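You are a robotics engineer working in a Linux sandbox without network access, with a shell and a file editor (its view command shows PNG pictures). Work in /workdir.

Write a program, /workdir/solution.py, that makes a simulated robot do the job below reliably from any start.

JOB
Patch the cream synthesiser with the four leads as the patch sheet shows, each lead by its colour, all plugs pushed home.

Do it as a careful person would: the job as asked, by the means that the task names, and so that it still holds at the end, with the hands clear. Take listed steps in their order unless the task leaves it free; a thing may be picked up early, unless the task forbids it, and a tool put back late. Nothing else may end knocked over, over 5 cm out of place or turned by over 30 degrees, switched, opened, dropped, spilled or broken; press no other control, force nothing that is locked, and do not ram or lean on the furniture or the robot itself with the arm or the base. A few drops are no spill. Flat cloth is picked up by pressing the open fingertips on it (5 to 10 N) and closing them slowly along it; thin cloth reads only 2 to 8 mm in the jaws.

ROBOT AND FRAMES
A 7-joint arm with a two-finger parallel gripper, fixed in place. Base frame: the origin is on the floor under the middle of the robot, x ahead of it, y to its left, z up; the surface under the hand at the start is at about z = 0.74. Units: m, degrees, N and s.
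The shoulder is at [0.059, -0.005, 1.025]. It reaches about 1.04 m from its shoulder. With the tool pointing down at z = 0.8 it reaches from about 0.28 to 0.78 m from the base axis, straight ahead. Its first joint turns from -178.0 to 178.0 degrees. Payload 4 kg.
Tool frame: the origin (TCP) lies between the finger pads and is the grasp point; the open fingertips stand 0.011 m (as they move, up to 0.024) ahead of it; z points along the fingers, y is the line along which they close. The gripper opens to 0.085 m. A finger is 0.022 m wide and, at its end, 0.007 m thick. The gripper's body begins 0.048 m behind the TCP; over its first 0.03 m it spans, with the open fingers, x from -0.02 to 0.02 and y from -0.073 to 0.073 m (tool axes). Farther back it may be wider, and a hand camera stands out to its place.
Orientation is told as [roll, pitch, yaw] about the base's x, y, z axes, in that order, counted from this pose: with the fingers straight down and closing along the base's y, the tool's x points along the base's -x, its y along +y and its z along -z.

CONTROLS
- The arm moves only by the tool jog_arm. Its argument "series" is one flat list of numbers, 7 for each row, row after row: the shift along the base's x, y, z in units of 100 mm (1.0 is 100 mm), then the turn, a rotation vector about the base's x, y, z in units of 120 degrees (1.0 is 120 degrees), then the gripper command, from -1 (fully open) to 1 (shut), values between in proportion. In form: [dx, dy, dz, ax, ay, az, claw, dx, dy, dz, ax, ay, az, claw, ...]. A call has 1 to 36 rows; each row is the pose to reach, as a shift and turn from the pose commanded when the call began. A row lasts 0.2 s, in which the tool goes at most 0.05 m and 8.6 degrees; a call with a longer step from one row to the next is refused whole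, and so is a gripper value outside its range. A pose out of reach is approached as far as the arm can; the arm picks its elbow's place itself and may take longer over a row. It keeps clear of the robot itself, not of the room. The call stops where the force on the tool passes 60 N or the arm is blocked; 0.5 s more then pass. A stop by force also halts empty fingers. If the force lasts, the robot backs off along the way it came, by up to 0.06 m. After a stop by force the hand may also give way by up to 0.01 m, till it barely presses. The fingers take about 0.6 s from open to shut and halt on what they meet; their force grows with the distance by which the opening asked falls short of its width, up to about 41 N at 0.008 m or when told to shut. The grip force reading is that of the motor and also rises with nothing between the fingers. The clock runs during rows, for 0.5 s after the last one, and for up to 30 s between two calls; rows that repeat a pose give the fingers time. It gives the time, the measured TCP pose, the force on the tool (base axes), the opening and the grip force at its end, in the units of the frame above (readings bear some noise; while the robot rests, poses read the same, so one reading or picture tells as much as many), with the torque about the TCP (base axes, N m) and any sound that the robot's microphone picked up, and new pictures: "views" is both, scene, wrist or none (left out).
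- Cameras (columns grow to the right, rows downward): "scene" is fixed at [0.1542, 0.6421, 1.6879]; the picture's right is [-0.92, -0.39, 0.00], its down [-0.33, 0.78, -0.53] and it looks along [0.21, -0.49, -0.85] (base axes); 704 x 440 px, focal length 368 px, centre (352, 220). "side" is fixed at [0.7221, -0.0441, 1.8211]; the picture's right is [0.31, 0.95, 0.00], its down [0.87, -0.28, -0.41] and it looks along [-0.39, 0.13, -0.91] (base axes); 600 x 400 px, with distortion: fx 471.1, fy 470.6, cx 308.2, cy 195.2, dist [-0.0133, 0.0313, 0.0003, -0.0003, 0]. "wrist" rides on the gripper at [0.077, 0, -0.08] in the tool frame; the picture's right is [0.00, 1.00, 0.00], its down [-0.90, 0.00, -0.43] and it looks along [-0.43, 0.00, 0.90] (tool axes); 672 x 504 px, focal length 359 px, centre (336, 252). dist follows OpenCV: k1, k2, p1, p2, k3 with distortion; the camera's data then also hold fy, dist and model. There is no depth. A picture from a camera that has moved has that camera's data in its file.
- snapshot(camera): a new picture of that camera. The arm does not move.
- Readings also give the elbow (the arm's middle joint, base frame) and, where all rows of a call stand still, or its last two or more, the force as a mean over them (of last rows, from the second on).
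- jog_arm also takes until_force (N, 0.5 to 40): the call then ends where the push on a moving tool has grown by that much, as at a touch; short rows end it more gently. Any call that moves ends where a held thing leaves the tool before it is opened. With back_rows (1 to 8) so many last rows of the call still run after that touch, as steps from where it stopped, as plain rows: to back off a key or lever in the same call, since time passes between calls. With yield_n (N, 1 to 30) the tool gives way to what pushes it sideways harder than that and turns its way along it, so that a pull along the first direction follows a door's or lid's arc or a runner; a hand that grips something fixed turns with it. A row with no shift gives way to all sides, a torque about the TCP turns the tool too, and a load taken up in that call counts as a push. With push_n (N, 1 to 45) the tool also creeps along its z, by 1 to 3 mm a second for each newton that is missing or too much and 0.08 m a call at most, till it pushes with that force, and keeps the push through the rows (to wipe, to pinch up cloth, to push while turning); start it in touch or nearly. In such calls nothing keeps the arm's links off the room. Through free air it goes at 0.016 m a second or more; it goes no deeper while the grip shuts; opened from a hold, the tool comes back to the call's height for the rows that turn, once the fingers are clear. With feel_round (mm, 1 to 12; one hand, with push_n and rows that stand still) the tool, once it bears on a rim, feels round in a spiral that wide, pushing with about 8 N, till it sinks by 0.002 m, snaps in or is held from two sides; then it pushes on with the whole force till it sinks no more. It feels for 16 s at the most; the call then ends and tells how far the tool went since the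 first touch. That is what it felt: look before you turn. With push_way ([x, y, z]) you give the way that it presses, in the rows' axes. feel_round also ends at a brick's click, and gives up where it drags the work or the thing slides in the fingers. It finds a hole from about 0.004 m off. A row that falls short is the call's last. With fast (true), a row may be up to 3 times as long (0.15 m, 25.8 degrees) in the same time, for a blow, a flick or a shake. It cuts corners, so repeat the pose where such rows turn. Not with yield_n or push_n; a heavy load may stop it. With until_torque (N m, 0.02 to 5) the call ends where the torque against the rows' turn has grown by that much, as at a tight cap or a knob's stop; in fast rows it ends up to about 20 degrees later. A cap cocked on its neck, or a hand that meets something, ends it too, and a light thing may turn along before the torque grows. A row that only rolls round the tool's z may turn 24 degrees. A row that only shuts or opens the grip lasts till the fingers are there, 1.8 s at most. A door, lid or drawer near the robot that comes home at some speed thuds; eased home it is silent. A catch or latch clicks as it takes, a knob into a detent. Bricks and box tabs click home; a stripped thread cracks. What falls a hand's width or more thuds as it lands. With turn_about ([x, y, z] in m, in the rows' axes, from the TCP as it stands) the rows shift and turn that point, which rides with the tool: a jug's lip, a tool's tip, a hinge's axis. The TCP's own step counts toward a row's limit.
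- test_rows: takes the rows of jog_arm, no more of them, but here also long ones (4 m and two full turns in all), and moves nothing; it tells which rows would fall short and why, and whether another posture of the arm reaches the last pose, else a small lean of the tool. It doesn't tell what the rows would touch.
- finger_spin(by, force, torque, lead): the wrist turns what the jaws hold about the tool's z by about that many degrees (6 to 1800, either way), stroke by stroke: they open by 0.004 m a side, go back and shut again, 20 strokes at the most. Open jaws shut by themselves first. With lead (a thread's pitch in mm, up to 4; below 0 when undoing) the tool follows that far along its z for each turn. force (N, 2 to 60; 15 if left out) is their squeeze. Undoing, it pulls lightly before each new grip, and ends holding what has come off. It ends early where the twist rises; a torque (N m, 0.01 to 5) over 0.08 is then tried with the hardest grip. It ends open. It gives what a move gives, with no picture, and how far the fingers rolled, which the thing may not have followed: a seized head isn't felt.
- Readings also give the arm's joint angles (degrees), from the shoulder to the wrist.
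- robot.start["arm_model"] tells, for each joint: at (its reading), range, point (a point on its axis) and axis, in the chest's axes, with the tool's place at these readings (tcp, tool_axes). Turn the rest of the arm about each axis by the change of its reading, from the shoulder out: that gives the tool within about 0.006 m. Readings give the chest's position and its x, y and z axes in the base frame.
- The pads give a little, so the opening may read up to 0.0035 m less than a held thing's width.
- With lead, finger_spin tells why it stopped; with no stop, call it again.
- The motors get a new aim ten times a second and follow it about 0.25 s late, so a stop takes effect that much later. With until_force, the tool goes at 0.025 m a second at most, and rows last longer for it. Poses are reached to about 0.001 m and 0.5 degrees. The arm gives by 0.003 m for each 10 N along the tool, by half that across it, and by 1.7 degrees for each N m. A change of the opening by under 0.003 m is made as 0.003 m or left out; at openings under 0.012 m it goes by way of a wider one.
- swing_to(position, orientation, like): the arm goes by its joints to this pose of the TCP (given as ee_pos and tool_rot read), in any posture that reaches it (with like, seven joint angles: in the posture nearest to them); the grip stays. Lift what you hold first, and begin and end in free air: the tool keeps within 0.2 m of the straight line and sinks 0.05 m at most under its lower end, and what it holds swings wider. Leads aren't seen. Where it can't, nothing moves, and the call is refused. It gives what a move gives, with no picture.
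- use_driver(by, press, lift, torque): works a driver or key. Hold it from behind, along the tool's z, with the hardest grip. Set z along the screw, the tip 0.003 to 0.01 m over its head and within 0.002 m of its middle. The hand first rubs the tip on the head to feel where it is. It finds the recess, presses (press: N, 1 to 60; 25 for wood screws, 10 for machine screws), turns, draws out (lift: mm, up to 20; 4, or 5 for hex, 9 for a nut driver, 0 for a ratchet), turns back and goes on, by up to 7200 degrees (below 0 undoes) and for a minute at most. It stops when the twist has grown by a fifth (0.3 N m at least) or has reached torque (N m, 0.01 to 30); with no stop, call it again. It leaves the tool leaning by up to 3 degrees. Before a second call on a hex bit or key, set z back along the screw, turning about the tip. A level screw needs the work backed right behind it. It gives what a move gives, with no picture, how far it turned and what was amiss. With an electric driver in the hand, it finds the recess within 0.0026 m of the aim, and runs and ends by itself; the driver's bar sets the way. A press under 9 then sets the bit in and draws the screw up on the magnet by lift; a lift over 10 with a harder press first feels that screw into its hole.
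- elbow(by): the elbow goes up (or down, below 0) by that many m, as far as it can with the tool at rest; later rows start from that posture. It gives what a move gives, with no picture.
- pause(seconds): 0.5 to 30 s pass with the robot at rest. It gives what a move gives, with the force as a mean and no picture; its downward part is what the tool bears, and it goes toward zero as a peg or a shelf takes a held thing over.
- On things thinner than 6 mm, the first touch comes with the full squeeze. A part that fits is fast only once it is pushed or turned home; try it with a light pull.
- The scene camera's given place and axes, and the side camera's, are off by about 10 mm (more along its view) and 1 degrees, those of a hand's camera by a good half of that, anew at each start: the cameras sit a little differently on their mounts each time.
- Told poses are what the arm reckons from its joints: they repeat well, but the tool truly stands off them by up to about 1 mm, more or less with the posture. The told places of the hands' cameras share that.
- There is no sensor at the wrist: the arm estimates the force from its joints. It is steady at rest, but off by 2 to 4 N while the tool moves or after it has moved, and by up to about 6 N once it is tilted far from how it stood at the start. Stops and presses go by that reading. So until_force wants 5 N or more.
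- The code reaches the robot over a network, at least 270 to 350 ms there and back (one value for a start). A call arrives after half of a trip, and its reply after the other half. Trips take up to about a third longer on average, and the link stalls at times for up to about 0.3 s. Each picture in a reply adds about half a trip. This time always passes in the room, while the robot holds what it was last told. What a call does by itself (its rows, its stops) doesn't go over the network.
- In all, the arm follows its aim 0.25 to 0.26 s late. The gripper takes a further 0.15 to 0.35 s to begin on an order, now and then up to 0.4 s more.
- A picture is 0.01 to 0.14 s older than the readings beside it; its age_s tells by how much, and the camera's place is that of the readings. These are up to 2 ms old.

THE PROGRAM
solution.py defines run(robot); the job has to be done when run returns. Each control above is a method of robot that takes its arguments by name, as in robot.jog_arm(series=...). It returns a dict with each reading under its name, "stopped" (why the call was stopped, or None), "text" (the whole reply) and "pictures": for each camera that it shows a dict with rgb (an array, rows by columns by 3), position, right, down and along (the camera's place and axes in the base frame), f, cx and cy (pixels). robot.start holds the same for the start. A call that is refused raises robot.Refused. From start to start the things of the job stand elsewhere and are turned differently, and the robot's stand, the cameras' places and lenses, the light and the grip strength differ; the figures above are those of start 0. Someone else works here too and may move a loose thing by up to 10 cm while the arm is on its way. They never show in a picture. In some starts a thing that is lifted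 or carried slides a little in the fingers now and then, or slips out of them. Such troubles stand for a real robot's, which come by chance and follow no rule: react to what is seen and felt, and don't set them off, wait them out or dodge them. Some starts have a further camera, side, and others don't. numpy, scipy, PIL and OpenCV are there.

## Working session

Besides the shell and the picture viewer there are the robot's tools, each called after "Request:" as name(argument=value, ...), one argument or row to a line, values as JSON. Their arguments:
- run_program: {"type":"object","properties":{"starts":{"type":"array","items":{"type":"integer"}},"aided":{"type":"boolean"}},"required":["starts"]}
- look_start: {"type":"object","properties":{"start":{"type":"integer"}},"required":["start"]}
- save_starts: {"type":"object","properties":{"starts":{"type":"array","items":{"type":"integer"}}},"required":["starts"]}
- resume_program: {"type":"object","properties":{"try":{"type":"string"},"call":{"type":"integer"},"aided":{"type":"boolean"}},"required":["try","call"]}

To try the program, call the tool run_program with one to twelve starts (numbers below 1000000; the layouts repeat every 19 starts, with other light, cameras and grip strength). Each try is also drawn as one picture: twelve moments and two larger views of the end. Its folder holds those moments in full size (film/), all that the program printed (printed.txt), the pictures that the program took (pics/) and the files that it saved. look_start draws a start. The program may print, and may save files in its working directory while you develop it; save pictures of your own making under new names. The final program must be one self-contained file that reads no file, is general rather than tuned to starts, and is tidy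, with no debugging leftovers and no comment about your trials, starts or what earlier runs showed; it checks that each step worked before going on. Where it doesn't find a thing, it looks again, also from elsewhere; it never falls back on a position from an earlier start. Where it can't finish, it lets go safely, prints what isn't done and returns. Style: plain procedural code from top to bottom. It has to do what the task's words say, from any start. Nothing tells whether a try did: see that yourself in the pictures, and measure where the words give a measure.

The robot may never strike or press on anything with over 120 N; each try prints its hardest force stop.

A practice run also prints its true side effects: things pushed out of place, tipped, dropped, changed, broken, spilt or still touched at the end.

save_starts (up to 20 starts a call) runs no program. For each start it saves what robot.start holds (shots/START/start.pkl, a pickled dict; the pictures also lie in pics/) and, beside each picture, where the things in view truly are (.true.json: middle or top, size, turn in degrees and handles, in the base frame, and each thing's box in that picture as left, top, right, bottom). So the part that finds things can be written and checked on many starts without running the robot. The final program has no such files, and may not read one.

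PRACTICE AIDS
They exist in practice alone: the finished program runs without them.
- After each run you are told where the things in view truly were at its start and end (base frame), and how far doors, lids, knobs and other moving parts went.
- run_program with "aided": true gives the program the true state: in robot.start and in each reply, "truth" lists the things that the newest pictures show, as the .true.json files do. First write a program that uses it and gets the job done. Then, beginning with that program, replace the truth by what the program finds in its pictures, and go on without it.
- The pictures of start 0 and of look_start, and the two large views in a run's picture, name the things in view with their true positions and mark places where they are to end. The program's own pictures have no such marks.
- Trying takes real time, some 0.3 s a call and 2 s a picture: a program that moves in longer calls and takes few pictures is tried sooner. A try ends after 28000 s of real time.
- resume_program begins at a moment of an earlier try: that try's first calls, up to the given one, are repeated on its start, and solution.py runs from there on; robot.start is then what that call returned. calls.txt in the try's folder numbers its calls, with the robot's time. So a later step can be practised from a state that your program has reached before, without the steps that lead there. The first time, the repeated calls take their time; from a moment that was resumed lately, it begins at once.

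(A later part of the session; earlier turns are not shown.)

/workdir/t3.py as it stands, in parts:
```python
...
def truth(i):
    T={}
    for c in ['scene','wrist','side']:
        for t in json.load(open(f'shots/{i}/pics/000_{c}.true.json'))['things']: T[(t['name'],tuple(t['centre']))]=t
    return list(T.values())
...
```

```bash
cd /workdir && ls && cat base.py kin.py e5.py && ls runs && ls runs/007_start5 runs/007_start5/pics
```

```text
base.py
e1.py
e2.py
e3.py
e4.py
e5.py
kin.py
mont.py
pics
runs
shots
solution.py
start0
t1.py
t2.py
t3.py
v
x.py
x0.npy
import numpy as np, cv2, pickle, time
from scipy.spatial.transform import Rotation as Rot
R0=np.diag([-1.,1.,-1.])
def rot_of(rpy): return Rot.from_euler('xyz',rpy,degrees=True).as_matrix()@R0
def rpy_of(R): return Rot.from_matrix(R@R0.T).as_euler('xyz',degrees=True)
class S: pass
def init(robot):
    S.r=robot; S.last=robot.start; S.p=np.array(robot.start['ee_pos']); S.R=rot_of(robot.start['tool_rot']); S.g=-1.; S.log=[]
def claw(gap): return float(np.clip(1-2*gap/0.085,-1,1))
def show(r,tag=''):
    print(tag,'t',r['time_s'],'p',r['ee_pos'],'rot',r['tool_rot'],'F',r['force'],'T',r['ft_torque'],'gap',r['finger_gap'],'gf',r['grasp_force'],'q',r['joint angles'],'stopped',r['stopped'])
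def keep(r,tag=''):
    S.last=r; S.log.append((tag,{k:v for k,v in r.items()})); show(r,tag)
    return r
def go(p=None,R=None,g=None,step=0.04,ang=8.0,views='none',hold=0,tag='',**kw):
    p=S.p if p is None else np.array(p,float); R=S.R if R is None else R
    if g is not None: S.g=g
    rv=Rot.from_matrix(R@S.R.T).as_rotvec(degrees=True); d=p-S.p
    n=max(1,int(np.ceil(max(np.linalg.norm(d)/step,np.linalg.norm(rv)/ang))))
    rows=[]
    for i in list(range(1,n+1))+[n]*hold: rows+=list(d*i/n*10)+list(rv*i/n/120)+[S.g]
    r=S.r.jog_arm(series=[float(x) for x in rows],views=views,**kw)
    if r['stopped']:
        S.p=np.array(r['ee_pos']); S.R=rot_of(r['tool_rot']); print(r['text'])
    else: S.p=p; S.R=R
    return keep(r,tag)
def save(): pickle.dump(S.log,open('log.pkl','wb'))
class A: pass
def arm_init(start):
    m=start['arm_model']; C=np.array(start['chest axes']).T; c=np.array(start['chest position'])
    A.at=np.radians(m['at']); A.lim=np.radians(m['range'])
    A.pt=np.array(m['point'])@C.T+c; ax=np.array(m['axis'])@C.T; A.ax=ax/np.linalg.norm(ax,axis=1)[:,None]
    A.p=np.array(start['ee_pos']); A.R=rot_of(start['tool_rot'])
    A.K=np.array([np.cross(np.eye(3),a) for a in A.ax]); A.K2=A.K@A.K
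def fk(q):
    q=np.atleast_2d(q); n=len(q); d=q-A.at
    R=np.tile(np.eye(3),(n,1,1)); t=np.zeros((n,3)); P=np.zeros((n,7,3)); W=np.zeros((n,7,3))
    for j in range(7):
        P[:,j]=R@A.pt[j]+t; W[:,j]=R@A.ax[j]
        R=R@(np.eye(3)+np.sin(d[:,j])[:,None,None]*A.K[j]+(1-np.cos(d[:,j]))[:,None,None]*A.K2[j])
        t=P[:,j]-R@A.pt[j]
    return R@A.p+t,R@A.R,P,W
def ik(p,R,q,iters=40,margin=np.radians(4)):
    q=np.array(np.atleast_2d(q),float)
    for i in range(iters):
        pp,RR,P,W=fk(q)
        e=np.concatenate([p-pp,0.3*Rot.from_matrix(R@RR.transpose(0,2,1)).as_rotvec()],1)
        J=np.concatenate([np.cross(W,pp[:,None]-P),0.3*W],2)
        dq=(J@np.linalg.solve(J.transpose(0,2,1)@J+1e-4*np.eye(6),e[...,None]))[...,0]
        dq*=np.minimum(1,0.4/(np.abs(dq).max(1,keepdims=True)+1e-9))
        q=np.clip(q+dq,A.lim[:,0]+margin,A.lim[:,1]-margin)
    return q,np.linalg.norm(e,axis=1)
def postures(p,R,n=200,seed=0):
    g=np.random.default_rng(seed)
    q=np.radians(np.c_[np.degrees(np.arctan2(p[1],p[0]))+g.uniform(-70,70,n),g.uniform(0,70,n),g.uniform(-80,80,n),g.uniform(50,130,n),g.uniform(-150,150,n),g.uniform(-100,110,n),g.uniform(-170,170,n)])
    q,e=ik(p,R,q); q=q[e<5e-4]
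    if not len(q): return q,q
    P=fk(q)[2]
    m=np.degrees(np.minimum(q-A.lim[:,0],A.lim[:,1]-q))
    cost=(np.maximum(0,30-m)**2).sum(1)/400+(1.445-P[:,3,2])*8+np.maximum(0,-np.degrees(q[:,5]))/100
    o=np.argsort(cost)
    return q[o],cost[o]
def swing(p,R,q=None,tag=''):
    p=np.array(p,float)
    if q is None: q=postures(p,R)[0][0]
    print('want',np.degrees(q).round(1))
    r=S.r.swing_to(position=[float(x) for x in p],orientation=[float(x) for x in rpy_of(R)],like=[float(x) for x in np.degrees(q)])
    S.p=p; S.R=R
    return keep(r,tag)
def snap(c='wrist',tag=''):
    r=S.r.snapshot(camera=c); S.log.append((tag,dict(r))); return r
def pick_R(d,a):
    d=np.array(d,float); d/=np.linalg.norm(d); a=np.radians(a); dn=np.array([0,0,-1.]); dn=dn-d*(dn@d); dn/=np.linalg.norm(dn)
    z=np.sin(a)*d+np.cos(a)*dn; x=np.cos(a)*d-np.sin(a)*dn
    return np.c_[x,np.cross(z,x),z]
def put_R(psi,a):
    h=np.array([np.cos(np.radians(psi)),np.sin(np.radians(psi)),0]); a=np.radians(a); d=np.array([0,0,-1.])
    z=np.sin(a)*d-np.cos(a)*h; x=np.cos(a)*d+np.sin(a)*h
    return np.c_[x,np.cross(z,x),z]
CAM=np.array([0.077,0,-0.0805])
def view(T,D,psi,a,off=17.5):
    R=put_R(psi,a); ray=R@[-np.sin(np.radians(off)),0,np.cos(np.radians(off))]
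    return np.array(T)-D*ray-R@CAM,R
def run(robot):
    init(robot); arm_init(robot.start)
    go([S.p[0],S.p[1],1.17])
    swing(*view([0.52,0.12,0.74],0.62,0,112)); r=snap(tag='over')
    k=[t['centre'] for t in r['truth'] if 'knob' in t['name']]; s=[t['centre'] for t in r['truth'] if t['name']=='patch synthesiser']
    C=np.array(s[0] if s else np.mean(k,0)-[0.064,0,0]); C[2]=0.798
    swing(*view([0.74,C[1],0.86],0.45,0,145)); snap(tag='sheet')
    for psi,a in [(0,108),(60,85),(-10,70),(-60,100)]:
        p,R=view(C-[0.02,0,0],0.27,psi,a)
        try: swing(p,R); snap(tag='cal')
        except Exception as e: print('no',repr(e))
    save()
002_start0
003_start0
004_start0
005_start0
007_start1
007_start11
007_start16
007_start21
007_start31
007_start36
007_start5
007_start7
007_start8
007_start9
runs/007_start5:
calls.txt
film
film.png
pics
printed.txt
solution.py

runs/007_start5/pics:
000_scene.json
000_scene.png
000_side.json
000_side.png
000_wrist.json
000_wrist.png
004_wrist.json
004_wrist.png
```

```bash
cd /workdir && cat t2.py t3.py mont.py e3.py e4.py; cat shots/0/pics/000_wrist.true.json | head -c 3000
```

```text
exec(open('base.py').read())
import glob, json
from scipy.optimize import least_squares
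def load(f):
    c={k:(np.array(v) if isinstance(v,list) else v) for k,v in json.load(open(f[:-4]+'.json')).items()}
    c['rgb']=cv2.imread(f)[...,::-1].copy(); return c
fs=sorted(glob.glob('runs/002_start0/pics/*wrist.png'))[:6]+['runs/003_start0/pics/003_wrist.png']
P=[load(f) for f in fs]
def cam(c,x):
    R=np.c_[c['right'],c['down'],c['along']]; R=Rot.from_matrix(R).as_matrix()
    return c['position']+R@x[:3], R@Rot.from_rotvec(x[3:6]).as_matrix()
def proj(c,x,X):
    p,R=cam(c,x); Y=(X-p)@R; return Y[...,:2]/Y[...,2:]*c['f']+[c['cx']-.5,c['cy']-.5]
def back(c,x,uv,z):
    p,R=cam(c,x); d=np.c_[(uv-[c['cx']-.5,c['cy']-.5])/c['f'],np.ones(len(uv))]@R.T; return p+d*((z-p[2])/d[:,2])[:,None]
yaw=np.radians(-97); U=np.array([np.cos(yaw),np.sin(yaw),0]); V=np.array([-np.sin(yaw),np.cos(yaw),0]); C=np.array([0.415,0.064,0])
res=0.0005
uu,vv=np.meshgrid(np.arange(-400,401)*res,np.arange(240,-241,-1)*res)
def rect(c,x,z):
    X=C+uu[...,None]*U+vv[...,None]*V+[0,0,z]; uv=proj(c,x,X).astype(np.float32)
    return cv2.remap(c['rgb'],uv[...,0],uv[...,1],cv2.INTER_CUBIC),uv
def bp(im):
    g=np.log(im.astype(np.float32).mean(2)+10); return cv2.GaussianBlur(g,(0,0),1.2)-cv2.GaussianBlur(g,(0,0),5)
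x=np.zeros(7); x[6]=0.798
for it,sr in enumerate([36,10,4]):
    RS=[rect(c,x,x[6]) for c in P]; B=[bp(r[0]) for r in RS]; M=[]
    for i in range(len(P)):
      for j in range(i):
        for cy in range(150,420,25):
          for cx in range(80,740,25):
            t=B[i][cy-20:cy+21,cx-20:cx+21]
            if t.std()<0.015 or RS[i][0][cy-20:cy+21,cx-20:cx+21].min()<1: continue
            s=cv2.matchTemplate(B[j][cy-20-sr:cy+21+sr,cx-20-sr:cx+21+sr],t,cv2.TM_CCOEFF_NORMED); _,m,_,(a,b)=cv2.minMaxLoc(s)
            if m<0.8 or not(0<a<2*sr and 0<b<2*sr): continue
            if min(2*m-s[b,a-1]-s[b,a+1],2*m-s[b-1,a]-s[b+1,a])<0.03: continue
            dx=a-sr+0.5*(s[b,a+1]-s[b,a-1])/(2*m-s[b,a-1]-s[b,a+1]); dy=b-sr+0.5*(s[b+1,a]-s[b-1,a])/(2*m-s[b-1,a]-s[b+1,a])
            X=C+(cx+dx-400)*res*U+(240-cy-dy)*res*V+[0,0,x[6]]
            M.append((i,j,*RS[i][1][cy,cx],*proj(P[j],x,X)))
    M=np.array(M)
    def f(x):
        o=[]
        for i in range(len(P)):
            for j in range(i):
                m=M[(M[:,0]==i)&(M[:,1]==j)]
                if len(m): o.append((back(P[i],x,m[:,2:4],x[6])-back(P[j],x,m[:,4:6],x[6]))[:,:2].ravel())
        return np.concatenate(o)*1000
    r=least_squares(f,x,loss='soft_l1',f_scale=0.3,x_scale=0.001); x=r.x
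    print(len(M),x[:3].round(5),np.degrees(x[3:6]).round(3),x[6].round(5),np.median(np.abs(r.fun)))
    for i in range(len(P)):
        print([ (np.median((back(P[i],x,M[(M[:,0]==i)&(M[:,1]==j)][:,2:4],x[6])-back(P[j],x,M[(M[:,0]==i)&(M[:,1]==j)][:,4:6],x[6]))[:,:2],0)*1000).round(2).tolist() for j in range(i) if ((M[:,0]==i)&(M[:,1]==j)).any()])
np.save('x0.npy',x)
RS=[rect(c,x,x[6])[0] for c in P]
from mont import mont
mont([r[...,::-1] for r in (RS[1],RS[2],RS[5],RS[6])],2,'v/a.png',1.25)
import json,pickle,numpy as np,cv2
def truth(i):
    T={}
    for c in ['scene','wrist','side']:
        for t in json.load(open(f'shots/{i}/pics/000_{c}.true.json'))['things']: T[(t['name'],tuple(t['centre']))]=t
    return list(T.values())
if __name__=='__main__':
  for i in [0,19,38,3,22,12,31]:
    print(i,[(t['name'][:6],t['centre'][:2]) for t in truth(i) if 'plug' in t['name'] or t['name']=='patch synthesiser'])
  from mont import mont
  ims=[]
  for i in [0,7,9,14,17,19,20,24,30,31,35,36]:
    im=cv2.imread(f'shots/{i}/pics/000_wrist.png').astype(np.float32)[:330]; im=cv2.GaussianBlur(im,(0,0),0.8)
    L=np.log(im+6); a=L[...,2]-L[...,1]; b=L[...,1]-L[...,0]
    H,_,_=np.histogram2d(b.ravel(),a.ravel(),bins=(330,330),range=((-1.1,2.2),(-1.1,2.2)))
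    v=cv2.applyColorMap(np.uint8(np.clip(np.log1p(H)*50,0,255)),cv2.COLORMAP_INFERNO)
    for k in (10,60,110,160,210,260,310): v[k,::4]=200; v[::4,k]=200
    cv2.putText(v,str(i),(5,20),0,0.7,(255,255,255),2)
    ims.append(v)
  mont(ims,4,'v/a.png',1.4)
import sys, cv2, numpy as np
def mont(files,cols,out,scale=1.0):
    ims=[cv2.imread(f) if isinstance(f,str) else f for f in files]
    ims=[cv2.resize(i,None,fx=scale,fy=scale,interpolation=cv2.INTER_AREA if scale<1 else cv2.INTER_CUBIC) for i in ims]
    h=max(i.shape[0] for i in ims); w=max(i.shape[1] for i in ims)
    rows=(len(ims)+cols-1)//cols
    M=np.zeros((rows*h,cols*w,3),np.uint8)
    for k,i in enumerate(ims):
        M[k//cols*h:k//cols*h+i.shape[0],k%cols*w:k%cols*w+i.shape[1]]=i
    cv2.imwrite(out,M)
if __name__=='__main__':
    mont(sys.argv[4:],int(sys.argv[2]),sys.argv[1],float(sys.argv[3]))
yaw=np.radians(-96.65); U=np.array([np.cos(yaw),np.sin(yaw),0]); V=np.array([-np.sin(yaw),np.cos(yaw),0]); C=np.array([0.4152,0.064,0.7983])
def sock(c,r): return C+(c-1.5)*0.085*U+(0.0187-0.044*r)*V
def truth(r,col):
    for t in r.get('truth',[]):
        if t['name'].startswith(col): print('    ',t)
def pick(tip,d,a,at=0.049,h=0.0012,gap=0.024):
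    d=np.array(d,float); d/=np.linalg.norm(d); R=pick_R(d,a)
    corner=np.array(tip)-at*d+[0,0,-0.007+h]
    p=corner-R@[-0.011,0,0.024]
    go(g=claw(gap))
    swing(p+[0,0,0.07],R); snap()
    go(p+[0,0,0.01],hold=1,views='wrist')
    r=go(p-[0,0,0.004],until_force=5,step=0.002); print('touch',np.array(r['ee_pos'])-p)
    go(p,hold=1,views='both')
    r=go(g=1,hold=3,views='wrist')
    return R.T@(np.array(tip)-p)
def run(robot):
    init(robot); arm_init(robot.start)
    a=55
    d=np.array([-1,-0.03,0]); tip=np.array([0.296,-0.196,0.747])+0.037*d
    t=pick(tip,d,a); print('tip in tool',t)
    r=go(S.p+[0,0,0.06],views='both',hold=1); truth(r,'blue')
    r=go(S.p+[0,0,0.06],views='both',hold=1); truth(r,'blue')
    R=put_R(-20,a); s=sock(3,0)
    swing(s+[0,0,0.05]-R@t,R); r=snap('scene'); truth(r,'blue'); snap()
    r=go(s+[0,0,0.008]-R@t,views='both',hold=1); truth(r,'blue')
    r=go(s+[0,0,-0.035]-R@t,views='both',until_force=8,step=0.002); truth(r,'blue'); print(r['text']); print('tip',S.p+R@t-s)
    save()
def run(robot):
    import os
    print(os.getcwd(),os.listdir('.'),list(robot.start.keys()))
    init(robot); S.g=1
    try: arm_init(pickle.load(open('/workdir/shots/0/start.pkl','rb')))
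    except Exception as e: print(e); arm_init(robot.start)
    t=np.array([0.021856,0,0.060812]); s=sock(3,0)
    p=S.p.copy()
    for k in range(1,14):
        r=go(p-[0,0,0.0015*k],hold=2); print(r['text'].split('\n')[-1] if 'sound' not in r['text'] else r['text']); print('tip',(np.array(r['ee_pos'])+rot_of(r['tool_rot'])@t-s).round(4),r['force'])
        if r['force'][2]>35: break
    truth(snap(),'blue')
    go(S.p+[0,0,0.002],hold=1)
    go(g=claw(0.026),hold=2,views='wrist')
    r=go(S.p-0.05*S.R[:,2],views='both',hold=1); truth(r,'blue')
    r=go(S.p+[0,0,0.1],views='both',hold=1); truth(r,'blue')
    swing([0.40,-0.1,1.0],rot_of([0,0,180])); truth(snap(),'blue'); snap('side')
    save()
{"time_s": 0.0, "things": [{"name": "red patch lead", "centre": [0.457, 0.488, 0.744], "corners": [[0.36, 0.468, 0.747], [0.376, 0.431, 0.747], [0.535, 0.499, 0.742], [0.52, 0.536, 0.742]], "top_z": 0.747}, {"name": "red patch plug", "centre": [0.344, 0.417, 0.747], "size": [0.014, 0.014, 0.074], "yaw": 119.0, "tilt": 90, "foot_top_z": [0.74, 0.754]}, {"name": "red patch plug", "centre": [0.328, 0.454, 0.747], "size": [0.014, 0.014, 0.074], "yaw": -72.0, "tilt": 90, "foot_top_z": [0.74, 0.754]}, {"name": "blue patch lead", "centre": [0.427, -0.171, 0.744], "corners": [[0.33, -0.155, 0.747], [0.331, -0.195, 0.747], [0.506, -0.187, 0.742], [0.504, -0.147, 0.742]], "top_z": 0.747, "box": [323, 95, 385, 243]}, {"name": "blue patch plug", "centre": [0.296, -0.196, 0.747], "size": [0.014, 0.014, 0.074], "yaw": 102.0, "tilt": 90, "foot_top_z": [0.74, 0.754], "box": [325, 18, 340, 96]}, {"name": "blue patch plug", "centre": [0.295, -0.156, 0.747], "size": [0.014, 0.014, 0.074], "yaw": -94.0, "tilt": 90, "foot_top_z": [0.74, 0.754], "box": [363, 16, 376, 95]}, {"name": "yellow patch lead",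 "centre": [0.444, -0.247, 0.744], "corners": [[0.345, -0.234, 0.747], [0.348, -0.274, 0.747], [0.523, -0.262, 0.742], [0.52, -0.22, 0.742]], "top_z": 0.747, "box": [263, 110, 325, 255]}, {"name": "yellow patch plug", "centre": [0.313, -0.276, 0.747], "size": [0.014, 0.014, 0.074], "yaw": 106.0, "tilt": 90, "foot_top_z": [0.74, 0.754], "box": [251, 37, 269, 112]}, {"name": "yellow patch plug", "centre": [0.31, -0.236, 0.747], "size": [0.014, 0.014, 0.074], "yaw": -96.0, "tilt": 90, "foot_top_z": [0.74, 0.754], "box": [289, 34, 304, 110]}, {"name": "green patch lead", "centre": [0.441, -0.321, 0.744], "corners": [[0.342, -0.308, 0.747], [0.346, -0.348, 0.747], [0.521, -0.336, 0.742], [0.518, -0.294, 0.742]], "top_z": 0.747, "box": [197, 107, 268, 254]}, {"name": "green patch plug", "centre": [0.311, -0.351, 0.747], "size": [0.014, 0.014, 0.074], "yaw": 103.0, "tilt": 90, "foot_top_z": [0.74, 0.754], "box": [179, 35, 203, 111]}, {"name": "green patch plug", "centre": [0.308, -0.311, 0.747], "size": [0.014, 0.014, 0.074], "yaw": -101.0, "tilt": 90, "foot_top_z": [0.74, 0.754], "box": [216, 31, 238, 107]}, {"name": "patch synthesiser amplifier knob", "centre": [0.463, -0.07, 0.807], "handles": [[0.463, -0.07, 0.808]], "moves": "turns", "axis": [0.0, 0.0, -1.0], "pivot": [0.463, -0.07, 0.798], "now": 135.0, "shut_open": [0.0, 270.0], "box": [435, 214, 453, 234]}, {"name": "patch synthesiser modulator knob", "centre": [0.473, 0.014, 0.807], "handles": [[0.473, 0.014, 0.808]], "moves": "turns", "axis": [0.0, 0.0, -1.0], "pivot": [0.473, 0.014, 0.798], "now": 135.0, "shut_open": [0.0, 270.0], "box": [507, 223, 528, 242]}, {"name": "patch synthesiser", "centre": [0.415, 0.064, 0.77], "size": [0.37, 0.21, 0.061], "yaw": -97.0, "tilt": 0, "foot_top_z": [0.74, 0.801], "box": [382, 46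, 672, 278]}, {"name": "patch synthesiser filter knob", "centre": [0.483, 0.098, 0.807], "handles": [
```

```bash
cd /workdir && python3 mont.py v/a.png 3 0.7 runs/007_start1/pics/004_wrist.png runs/007_start5/pics/004_wrist.png runs/007_start8/pics/004_wrist.png runs/007_start16/pics/004_wrist.png runs/007_start7/pics/004_wrist.png runs/007_start36/pics/004_wrist.png; cat runs/007_start5/pics/004_wrist.json; cat runs/007_start5/printed.txt | head -20; cat runs/007_start5/calls.txt
```

```text
{"position": [0.4712, 0.1201, 1.3578], "right": [0.0046, -1.0, 0.0062], "down": [-0.9982, -0.0041, 0.0597], "along": [-0.0597, -0.0066, -0.9982], "f": 359.4, "cx": 336.0, "cy": 252.0, "age_s": 0.052} t 1.3 p [0.4788, 0.1374, 1.1705] rot [0.1, -0.2, 0.0] F [1.0, 1.0, -1.5] T [-0.21, 0.15, -0.12] gap 0.0851 gf 0.0 q [-9.4, 23.9, -48.6, 60.8, 18.1, 102.0, 147.3] stopped None
want [ -84.2    2.8 -110.8   73.2   12.1   87.9  -24.5]
 t 11.0 p [0.4299, 0.1198, 1.2545] rot [0.4, 22.0, -179.6] F [1.2, 0.8, -1.2] T [-0.06, -0.01, -0.13] gap 0.0851 gf 0.1 q [-76.2, 3.8, -105.1, 73.2, 14.2, 88.2, -26.0] stopped None
numpy/_core/fromnumeric.py:3860: RuntimeWarning: Mean of empty slice.
  return _methods._mean(a, axis=axis, dtype=dtype,
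numpy/_core/_methods.py:144: RuntimeWarning: invalid value encountered in scalar divide
  ret = ret.dtype.type(ret / rcount)
numpy/linalg/_linalg.py:2431: RuntimeWarning: invalid value encountered in det
  r = _umath_linalg.det(a, signature=signature)
Traceback (most recent call last):
  File "solution.py", line 90, in run
    swing(*view([0.74,C[1],0.86],0.45,0,145)); snap(tag='sheet')
    ~~~~~^^^^^^^^^^^^^^^^^^^^^^^^^^^^^^^^^^^^
  File "solution.py", line 65, in swing
    if q is None: q=postures(p,R)[0][0]
                    ~~~~~~~~^^^^^
1 1.3 s jog_arm
2 11.0 s swing_to
3 11.3 s snapshot
```

View /workdir/v/a.png

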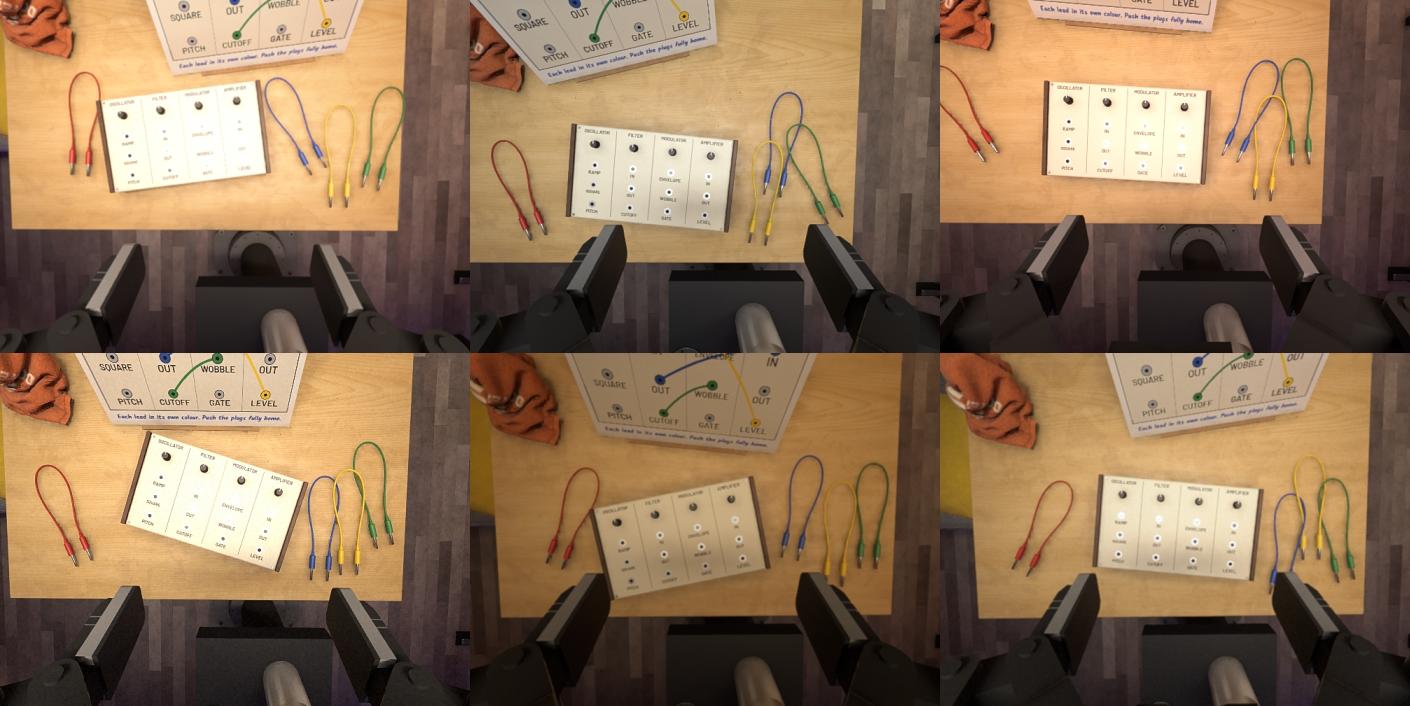

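View /workdir/start0/pics/000_scene.png

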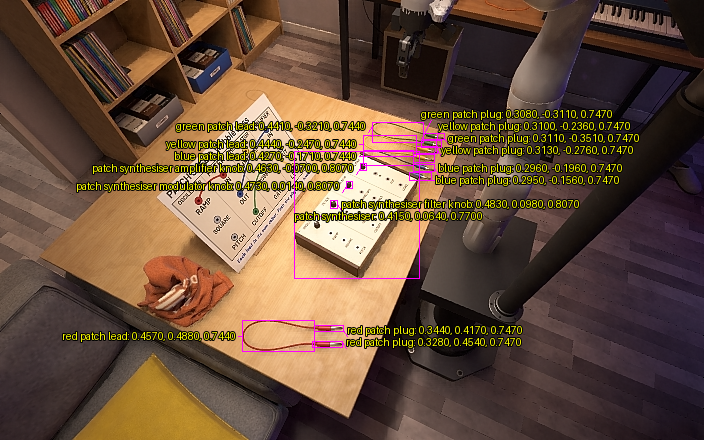

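```bash
mkdir -p /workdir/src && cd /workdir && cat > src/a_head.py <<'EOF'
"""Patch the synthesiser as its patch sheet shows.

Lengths are in metres and in the base frame; angles are in radians unless a name says otherwise.
A plug is told by its tip and by its axis, which points from the cable to the tip.
"""
from types import SimpleNamespace

import cv2
import numpy as np
from scipy import ndimage
from scipy.optimize import least_squares, minimize
from scipy.spatial.transform import Rotation

UP = np.array([0.0, 0.0, 1.0])
TOOL_DOWN = np.diag([-1.0, 1.0, -1.0])
CAMERA_IN_TOOL = np.array([0.077, 0.0, -0.08])
COLOURS = ("red", "blue", "yellow", "green")

# The synthesiser in its own frame: u to the right, v to the back, from the middle of its panel.
SYNTH_HEIGHT = 0.058
SYNTH_HALF = (0.185, 0.105)
SOCKETS = {(col, row): ((col - 1.5) * 0.085, 0.0187 - 0.044 * row) for col in range(4) for row in range(3)}
KNOBS = [((col - 1.5) * 0.085, 0.064) for col in range(4)]

# A plug, measured from its tip.
PIN, BARREL_END, PLUG_LENGTH = 0.030, 0.062, 0.074
PIN_RADIUS, BARREL_RADIUS = 0.0032, 0.007

W = SimpleNamespace()  # the robot and all that is known of the world


# ---------------------------------------------------------------- geometry

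def unit(v):
    return np.asarray(v, float) / np.linalg.norm(v)


def heading(angle):
    return np.array([np.cos(angle), np.sin(angle), 0.0])


def turn(rotvec):
    return Rotation.from_rotvec(rotvec).as_matrix()


def rotation_of(rpy_deg):
    return Rotation.from_euler("xyz", rpy_deg, degrees=True).as_matrix() @ TOOL_DOWN


def rpy_of(R):
    return Rotation.from_matrix(R @ TOOL_DOWN.T).as_euler("xyz", degrees=True)


def synth_point(u, v, height=0.0, synth=None):
    """The place of a point given in the synthesiser's frame; a synth is (x, y, panel z, yaw)."""
    s = W.synth if synth is None else synth
    u, v, height = (np.asarray(k, float)[..., None] for k in (u, v, height))
    return s[:3] + u * heading(s[3]) + v * heading(s[3] + np.pi / 2) + height * UP


def synth_uv(points):
    d = points - W.synth[:3]
    return d @ heading(W.synth[3]), d @ heading(W.synth[3] + np.pi / 2)


def socket_point(socket):
    return synth_point(*SOCKETS[socket])
EOF
cat > src/b_cam.py <<'EOF'


# ---------------------------------------------------------------- the hand camera

def camera_pose(pic, mount=None):
    """Place and axes of the camera, corrected by the measured error of its mount."""
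    mount = W.mount if mount is None else mount
    R = Rotation.from_matrix(np.c_[pic["right"], pic["down"], pic["along"]]).as_matrix()
    return np.array(pic["position"]) + R @ mount[:3], R @ turn(mount[3:])


def project(pic, points, mount=None):
    origin, R = camera_pose(pic, mount)
    local = (points - origin) @ R
    return local[..., :2] / np.maximum(local[..., 2:], 1e-3) * pic["f"] + [pic["cx"] - 0.5, pic["cy"] - 0.5]


def rays(pic, pixels, mount=None):
    origin, R = camera_pose(pic, mount)
    flat = (np.asarray(pixels, float) - [pic["cx"] - 0.5, pic["cy"] - 0.5]) / pic["f"]
    return origin, flat @ R[:, :2].T + R[:, 2]


def on_level(pic, pixels, z, mount=None):
    origin, ray = rays(pic, pixels, mount)
    return origin + ray * ((z - origin[2]) / ray[..., 2:])


def sample(image, pixels, outside=0.0):
    pixels = np.clip(pixels, -1e4, 1e4).astype(np.float32)
    return cv2.remap(image, pixels[..., 0], pixels[..., 1], cv2.INTER_LINEAR, borderValue=(outside,) * 4)


def blur(image, sigma):
    return cv2.GaussianBlur(image, (0, 0), sigma)


def log_grey(pic):
    return np.log(pic["rgb"].astype(np.float32).mean(2) + 15)


def level_grid(centre, half_x, half_y, step):
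    """Points of a level grid; the first index runs along x, the second along y."""
    x, y = np.meshgrid(np.arange(-half_x, half_x + step / 2, step), np.arange(-half_y, half_y + step / 2, step),
                       indexing="ij")
    return np.stack([x, y, 0 * x], -1) + centre
EOF
cat > src/c_synth.py <<'EOF'


# ---------------------------------------------------------------- finding the synthesiser

def search_synth(pic):
    """Match a drawing of the panel, its dark cheeks and its knobs. Gives the score and the pose."""
    step, z = 0.003, W.table + SYNTH_HEIGHT
    grid = level_grid(np.array([0.5, 0.1, z]), 0.55, 0.75, step)
    grey = log_grey(pic)
    image = sample(grey, project(pic, grid), float(np.median(grey)))
    image = blur(image, 0.8) - blur(image, 6)
    local = level_grid(np.zeros(3), 0.219, 0.219, step)
    best = (0.0, None)
    for yaw in np.radians(np.arange(-180, 180, 2.5)):
        u, v = local @ heading(yaw), local @ heading(yaw + np.pi / 2)
        drawing = np.zeros(u.shape, np.float32)
        body = (abs(u) < SYNTH_HALF[0] + 0.002) & (abs(v) < SYNTH_HALF[1])
        drawing[body] = 0.25
        drawing[body & (abs(u) > 0.174)] = -1.0
        for ku, kv in KNOBS:
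            drawing[np.hypot(u - ku, v - kv) < 0.011] = -1.5
        score = cv2.matchTemplate(image, blur(drawing, 1.2) - blur(drawing, 6), cv2.TM_CCORR)
        _, top, _, (j, i) = cv2.minMaxLoc(score)
        if top > best[0]:
            n = len(local)
            near = (abs(u) < SYNTH_HALF[0] + 0.01) & (abs(v) < SYNTH_HALF[1])
            fit = np.corrcoef(image[i:i + n, j:j + n][near], (blur(drawing, 1.2) - blur(drawing, 6))[near])[0, 1]
            best = (top, fit, np.r_[grid[i + n // 2, j + n // 2], yaw])
    return best[1:]
EOF
cat > dev.py <<'EOF'
import glob, json, pickle, time, sys, os
for _f in sorted(glob.glob('/workdir/src/[a-y]_*.py')): exec(compile(open(_f).read(),_f,'exec'))
from mont import mont
from t3 import truth
def load(f):
    c={k:(np.array(v) if isinstance(v,list) else v) for k,v in json.load(open(f[:-4]+'.json')).items()}
    c['rgb']=cv2.imread(f)[...,::-1].copy(); return c
def true_synth(i):
    T=truth(i%19)+truth(i%19+19); s=[t for t in T if t['name']=='patch synthesiser'][0]
    return np.r_[s['centre'][:2],0.798,np.radians(s['yaw'])]
np.set_printoptions(suppress=True,precision=4,linewidth=200)
W.table=0.74; W.mount=np.zeros(6)
EOF
cat > t4.py <<'EOF'
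exec(open('dev.py').read())
for f in sorted(glob.glob('runs/007_*/pics/004_wrist.png')):
    i=int(f.split('start')[1].split('/')[0]); t=time.time(); s,p=search_synth(load(f)); e=p-true_synth(i)
    print(i,round(s,2),(e[:2]*1000).round(1),np.degrees(e[3]).round(1),round(time.time()-t,1))
EOF
python3 t4.py
```

```text
1 0.75 [-15.   1.] -0.5 0.4
11 0.62 [ 4. -3.] 0.5 0.4
16 0.88 [-3.  0.] -0.5 0.4
21 0.83 [ 3. -7.] 0.0 0.4
31 0.84 [10. -4.] 0.0 0.4
36 0.78 [ 1. -6.] 1.0 0.4
5 0.81 [ 2. -9.] 1.0 0.4
7 0.8 [1. 3.] -1.0 0.4
8 0.76 [ 2. -5.] 0.5 0.3
9 0.78 [-2.  2.] -1.0 0.4
```

```bash
cd /workdir && python3 -c "
import pickle,numpy as np
s=pickle.load(open('shots/0/start.pkl','rb'))
print(s.keys()); print(s['arm_model'])
for i in range(0,39,2):
    s=pickle.load(open(f'shots/{i}/start.pkl','rb')); print(i,s['ee_pos'],s['joint angles'],s['chest position'],list(s['pictures']))
"; python3 mont.py v/a.png 2 1.0 runs/002_start0/pics/00{2,4,6,8}_wrist.png 2>/dev/null; ls runs/002_start0/pics runs/003_start0/pics runs/004_start0/pics | tr '\n' ' '
```

```text
dict_keys(['stopped', 'text', 'time_s', 'ee_pos', 'tool_rot', 'force', 'ft_torque', 'finger_gap', 'grasp_force', 'joint angles', 'elbow', 'chest position', 'chest axes', 'pictures', 'arm_model'])
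{'at': [-6.49, 9.3, 29.1, 84.89, -4.51, 86.96, -144.49], 'range': [[-175.0, 175.0], [-126.0, 126.0], [-175.0, 175.0], [2.0, 145.0], [-175.0, 175.0], [-117.0, 117.0], [-175.0, 175.0]], 'point': [[0.06, 0.0, -0.1284], [0.0594, -0.0053, 0.0], [0.0924, -0.0155, 0.2076], [0.1299, -0.0142, 0.4147], [0.303, -0.1299, 0.4033], [0.3892, -0.1911, 0.3977], [0.3894, -0.191, 0.2302]], 'axis': [[0.0, 0.0, 1.0], [0.113, 0.9936, 0.0], [-0.1605, 0.0183, -0.9869], [0.5756, 0.814, -0.0786], [-0.813, 0.5799, 0.0527], [0.5807, 0.8141, 0.0], [-0.0003, 0.0003, 1.0]], 'slides': [False, False, False, False, False, False, False], 'tcp': [0.3894, -0.1911, 0.0882], 'tool_axes': [[-1.0, -0.0001, -0.0003], [-0.0001, 1.0, -0.0003], [0.0003, -0.0003, -1.0]]}
0 [0.3894, -0.1912, 1.1131] [-6.5, 9.3, 29.1, 84.9, -4.5, 87.0, -144.5] [-0.0, 0.0001, 1.0246] ['scene', 'wrist', 'side']
2 [0.4155, -0.1967, 1.0746] [-1.9, 14.3, 35.9, 86.9, -8.4, 81.5, -141.8] [0.0001, -0.0001, 1.0249] ['scene', 'wrist', 'side']
4 [0.4754, 0.2637, 1.0104] [22.0, 27.7, -16.6, 78.0, 7.9, 75.4, 141.2] [0.0002, 0.0, 1.0249] ['scene', 'wrist', 'side']
6 [0.4455, 0.1236, 1.0105] [-18.8, 22.6, -51.1, 94.3, 18.4, 71.9, 144.0] [-0.0, -0.0001, 1.0247] ['scene', 'wrist', 'side']
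8 [0.4371, 0.0759, 1.0879] [-40.2, 29.1, -82.6, 86.2, 28.9, 89.7, 138.5] [0.0003, -0.0001, 1.0249] ['scene', 'wrist', 'side']
10 [0.4393, 0.1354, 1.1031] [-24.9, 24.7, -68.9, 80.5, 22.9, 90.1, 137.9] [-0.0002, -0.0, 1.0247] ['scene', 'wrist', 'side']
12 [0.4354, 0.1479, 1.0617] [-20.7, 23.4, -61.9, 87.1, 20.8, 81.9, 137.8] [0.0, 0.0, 1.0248] ['scene', 'wrist', 'side']
14 [0.454, 0.0718, 1.0799] [-33.7, 23.5, -65.2, 84.8, 21.2, 85.2, 148.6] [0.0001, -0.0001, 1.025] ['scene', 'wrist', 'side']
16 [0.4724, -0.1052, 1.0807] [9.2, 16.6, 32.7, 82.6, -8.8, 83.3, -156.5] [-0.0, -0.0, 1.0247] ['scene', 'wrist', 'side']
18 [0.386, -0.2495, 1.1129] [-15.3, 13.8, 29.9, 79.7, -6.8, 88.3, -135.3] [0.0001, -0.0001, 1.025] ['scene', 'wrist', 'side']
20 [0.4541, -0.0716, 1.0542] [10.2, 13.3, 26.6, 90.8, -6.1, 77.3, -162.9] [0.0, -0.0, 1.0248] ['scene', 'wrist', 'side']
22 [0.3342, -0.27, 1.0746] [-43.0, 10.2, 2.2, 89.8, -0.4, 79.9, -134.7] [-0.0002, 0.0, 1.0248] ['scene', 'wrist', 'side']
24 [0.4382, 0.3197, 1.0725] [36.0, 26.0, -7.1, 68.2, 3.2, 86.1, 137.6] [-0.0, 0.0, 1.0248] ['scene', 'wrist', 'side']
26 [0.3356, 0.3141, 1.0873] [48.1, 14.6, -0.5, 81.9, 0.1, 83.5, 131.4] [0.0001, 0.0, 1.0249] ['scene', 'wrist', 'side']
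28 [0.434, -0.1512, 1.0497] [16.4, 17.1, 51.9, 91.5, -13.7, 78.2, -142.8] [0.0, -0.0002, 1.025] ['scene', 'wrist', 'side']
30 [0.4929, -0.0719, 1.0805] [12.1, 18.6, 31.3, 79.8, -9.5, 84.4, -161.0] [0.0001, -0.0001, 1.0247] ['scene', 'wrist', 'side']
32 [0.4409, -0.1581, 1.1001] [-2.3, 14.0, 27.2, 81.6, -6.3, 86.0, -150.7] [-0.0, 0.0, 1.0249] ['scene', 'wrist', 'side']
34 [0.4466, 0.3093, 1.0472] [33.6, 26.3, -8.1, 72.3, 3.6, 81.6, 138.6] [0.0, -0.0001, 1.0247] ['scene', 'wrist', 'side']
36 [0.4691, -0.2743, 1.017] [-17.0, 27.5, 27.6, 78.2, -12.6, 77.3, -135.1] [-0.0001, -0.0002, 1.025] ['scene', 'wrist', 'side']
38 [0.4599, -0.0203, 1.0669] [124.3, -44.0, 79.4, 89.9, 43.6, 97.3, 138.1] [-0.0001, -0.0, 1.0249] ['scene', 'wrist', 'side']
runs/002_start0/pics: 000_scene.json 000_scene.png 000_side.json 000_side.png 000_wrist.json 000_wrist.png 001_scene.json 001_scene.png 001_wrist.json 001_wrist.png 002_wrist.json 002_wrist.png 003_wrist.json 003_wrist.png 004_wrist.json 004_wrist.png 006_wrist.json 006_wrist.png 007_wrist.json 007_wrist.png 009_scene.json 009_scene.png 009_wrist.json 009_wrist.png 010_scene.json 010_scene.png 010_wrist.json 010_wrist.png 011_scene.json 011_scene.png 011_wrist.json 011_wrist.png 012_scene.json 012_scene.png 012_wrist.json 012_wrist.png 013_scene.json 013_scene.png 013_wrist.json 013_wrist.png  runs/003_start0/pics: 000_scene.json 000_scene.png 000_side.json 000_side.png 000_wrist.json 000_wrist.png 003_wrist.json 003_wrist.png 005_wrist.json 005_wrist.png 006_wrist.json 006_wrist.png 011_wrist.json 011_wrist.png 015_scene.json 015_scene.png 018_scene.json 018_scene.png 022_scene.json 022_scene.png 025_scene.json 025_scene.png  runs/004_start0/pics: 000_scene.json 000_scene.png 000_side.json 000_side.png 000_wrist.json 000_wrist.png 003_wrist.json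 003_wrist.png 004_wrist.json 004_wrist.png 007_scene.json 007_scene.png 007_wrist.json 007_wrist.png 008_wrist.json 008_wrist.png 009_scene.json 009_scene.png 009_wrist.json 009_wrist.png 010_scene.json 010_scene.png 010_wrist.json 010_wrist.png 013_scene.json 013_scene.png 014_wrist.json 014_wrist.png 015_scene.json 015_scene.png 015_wrist.json 015_wrist.png 016_scene.json 016_scene.png 016_wrist.json 016_wrist.png 
```

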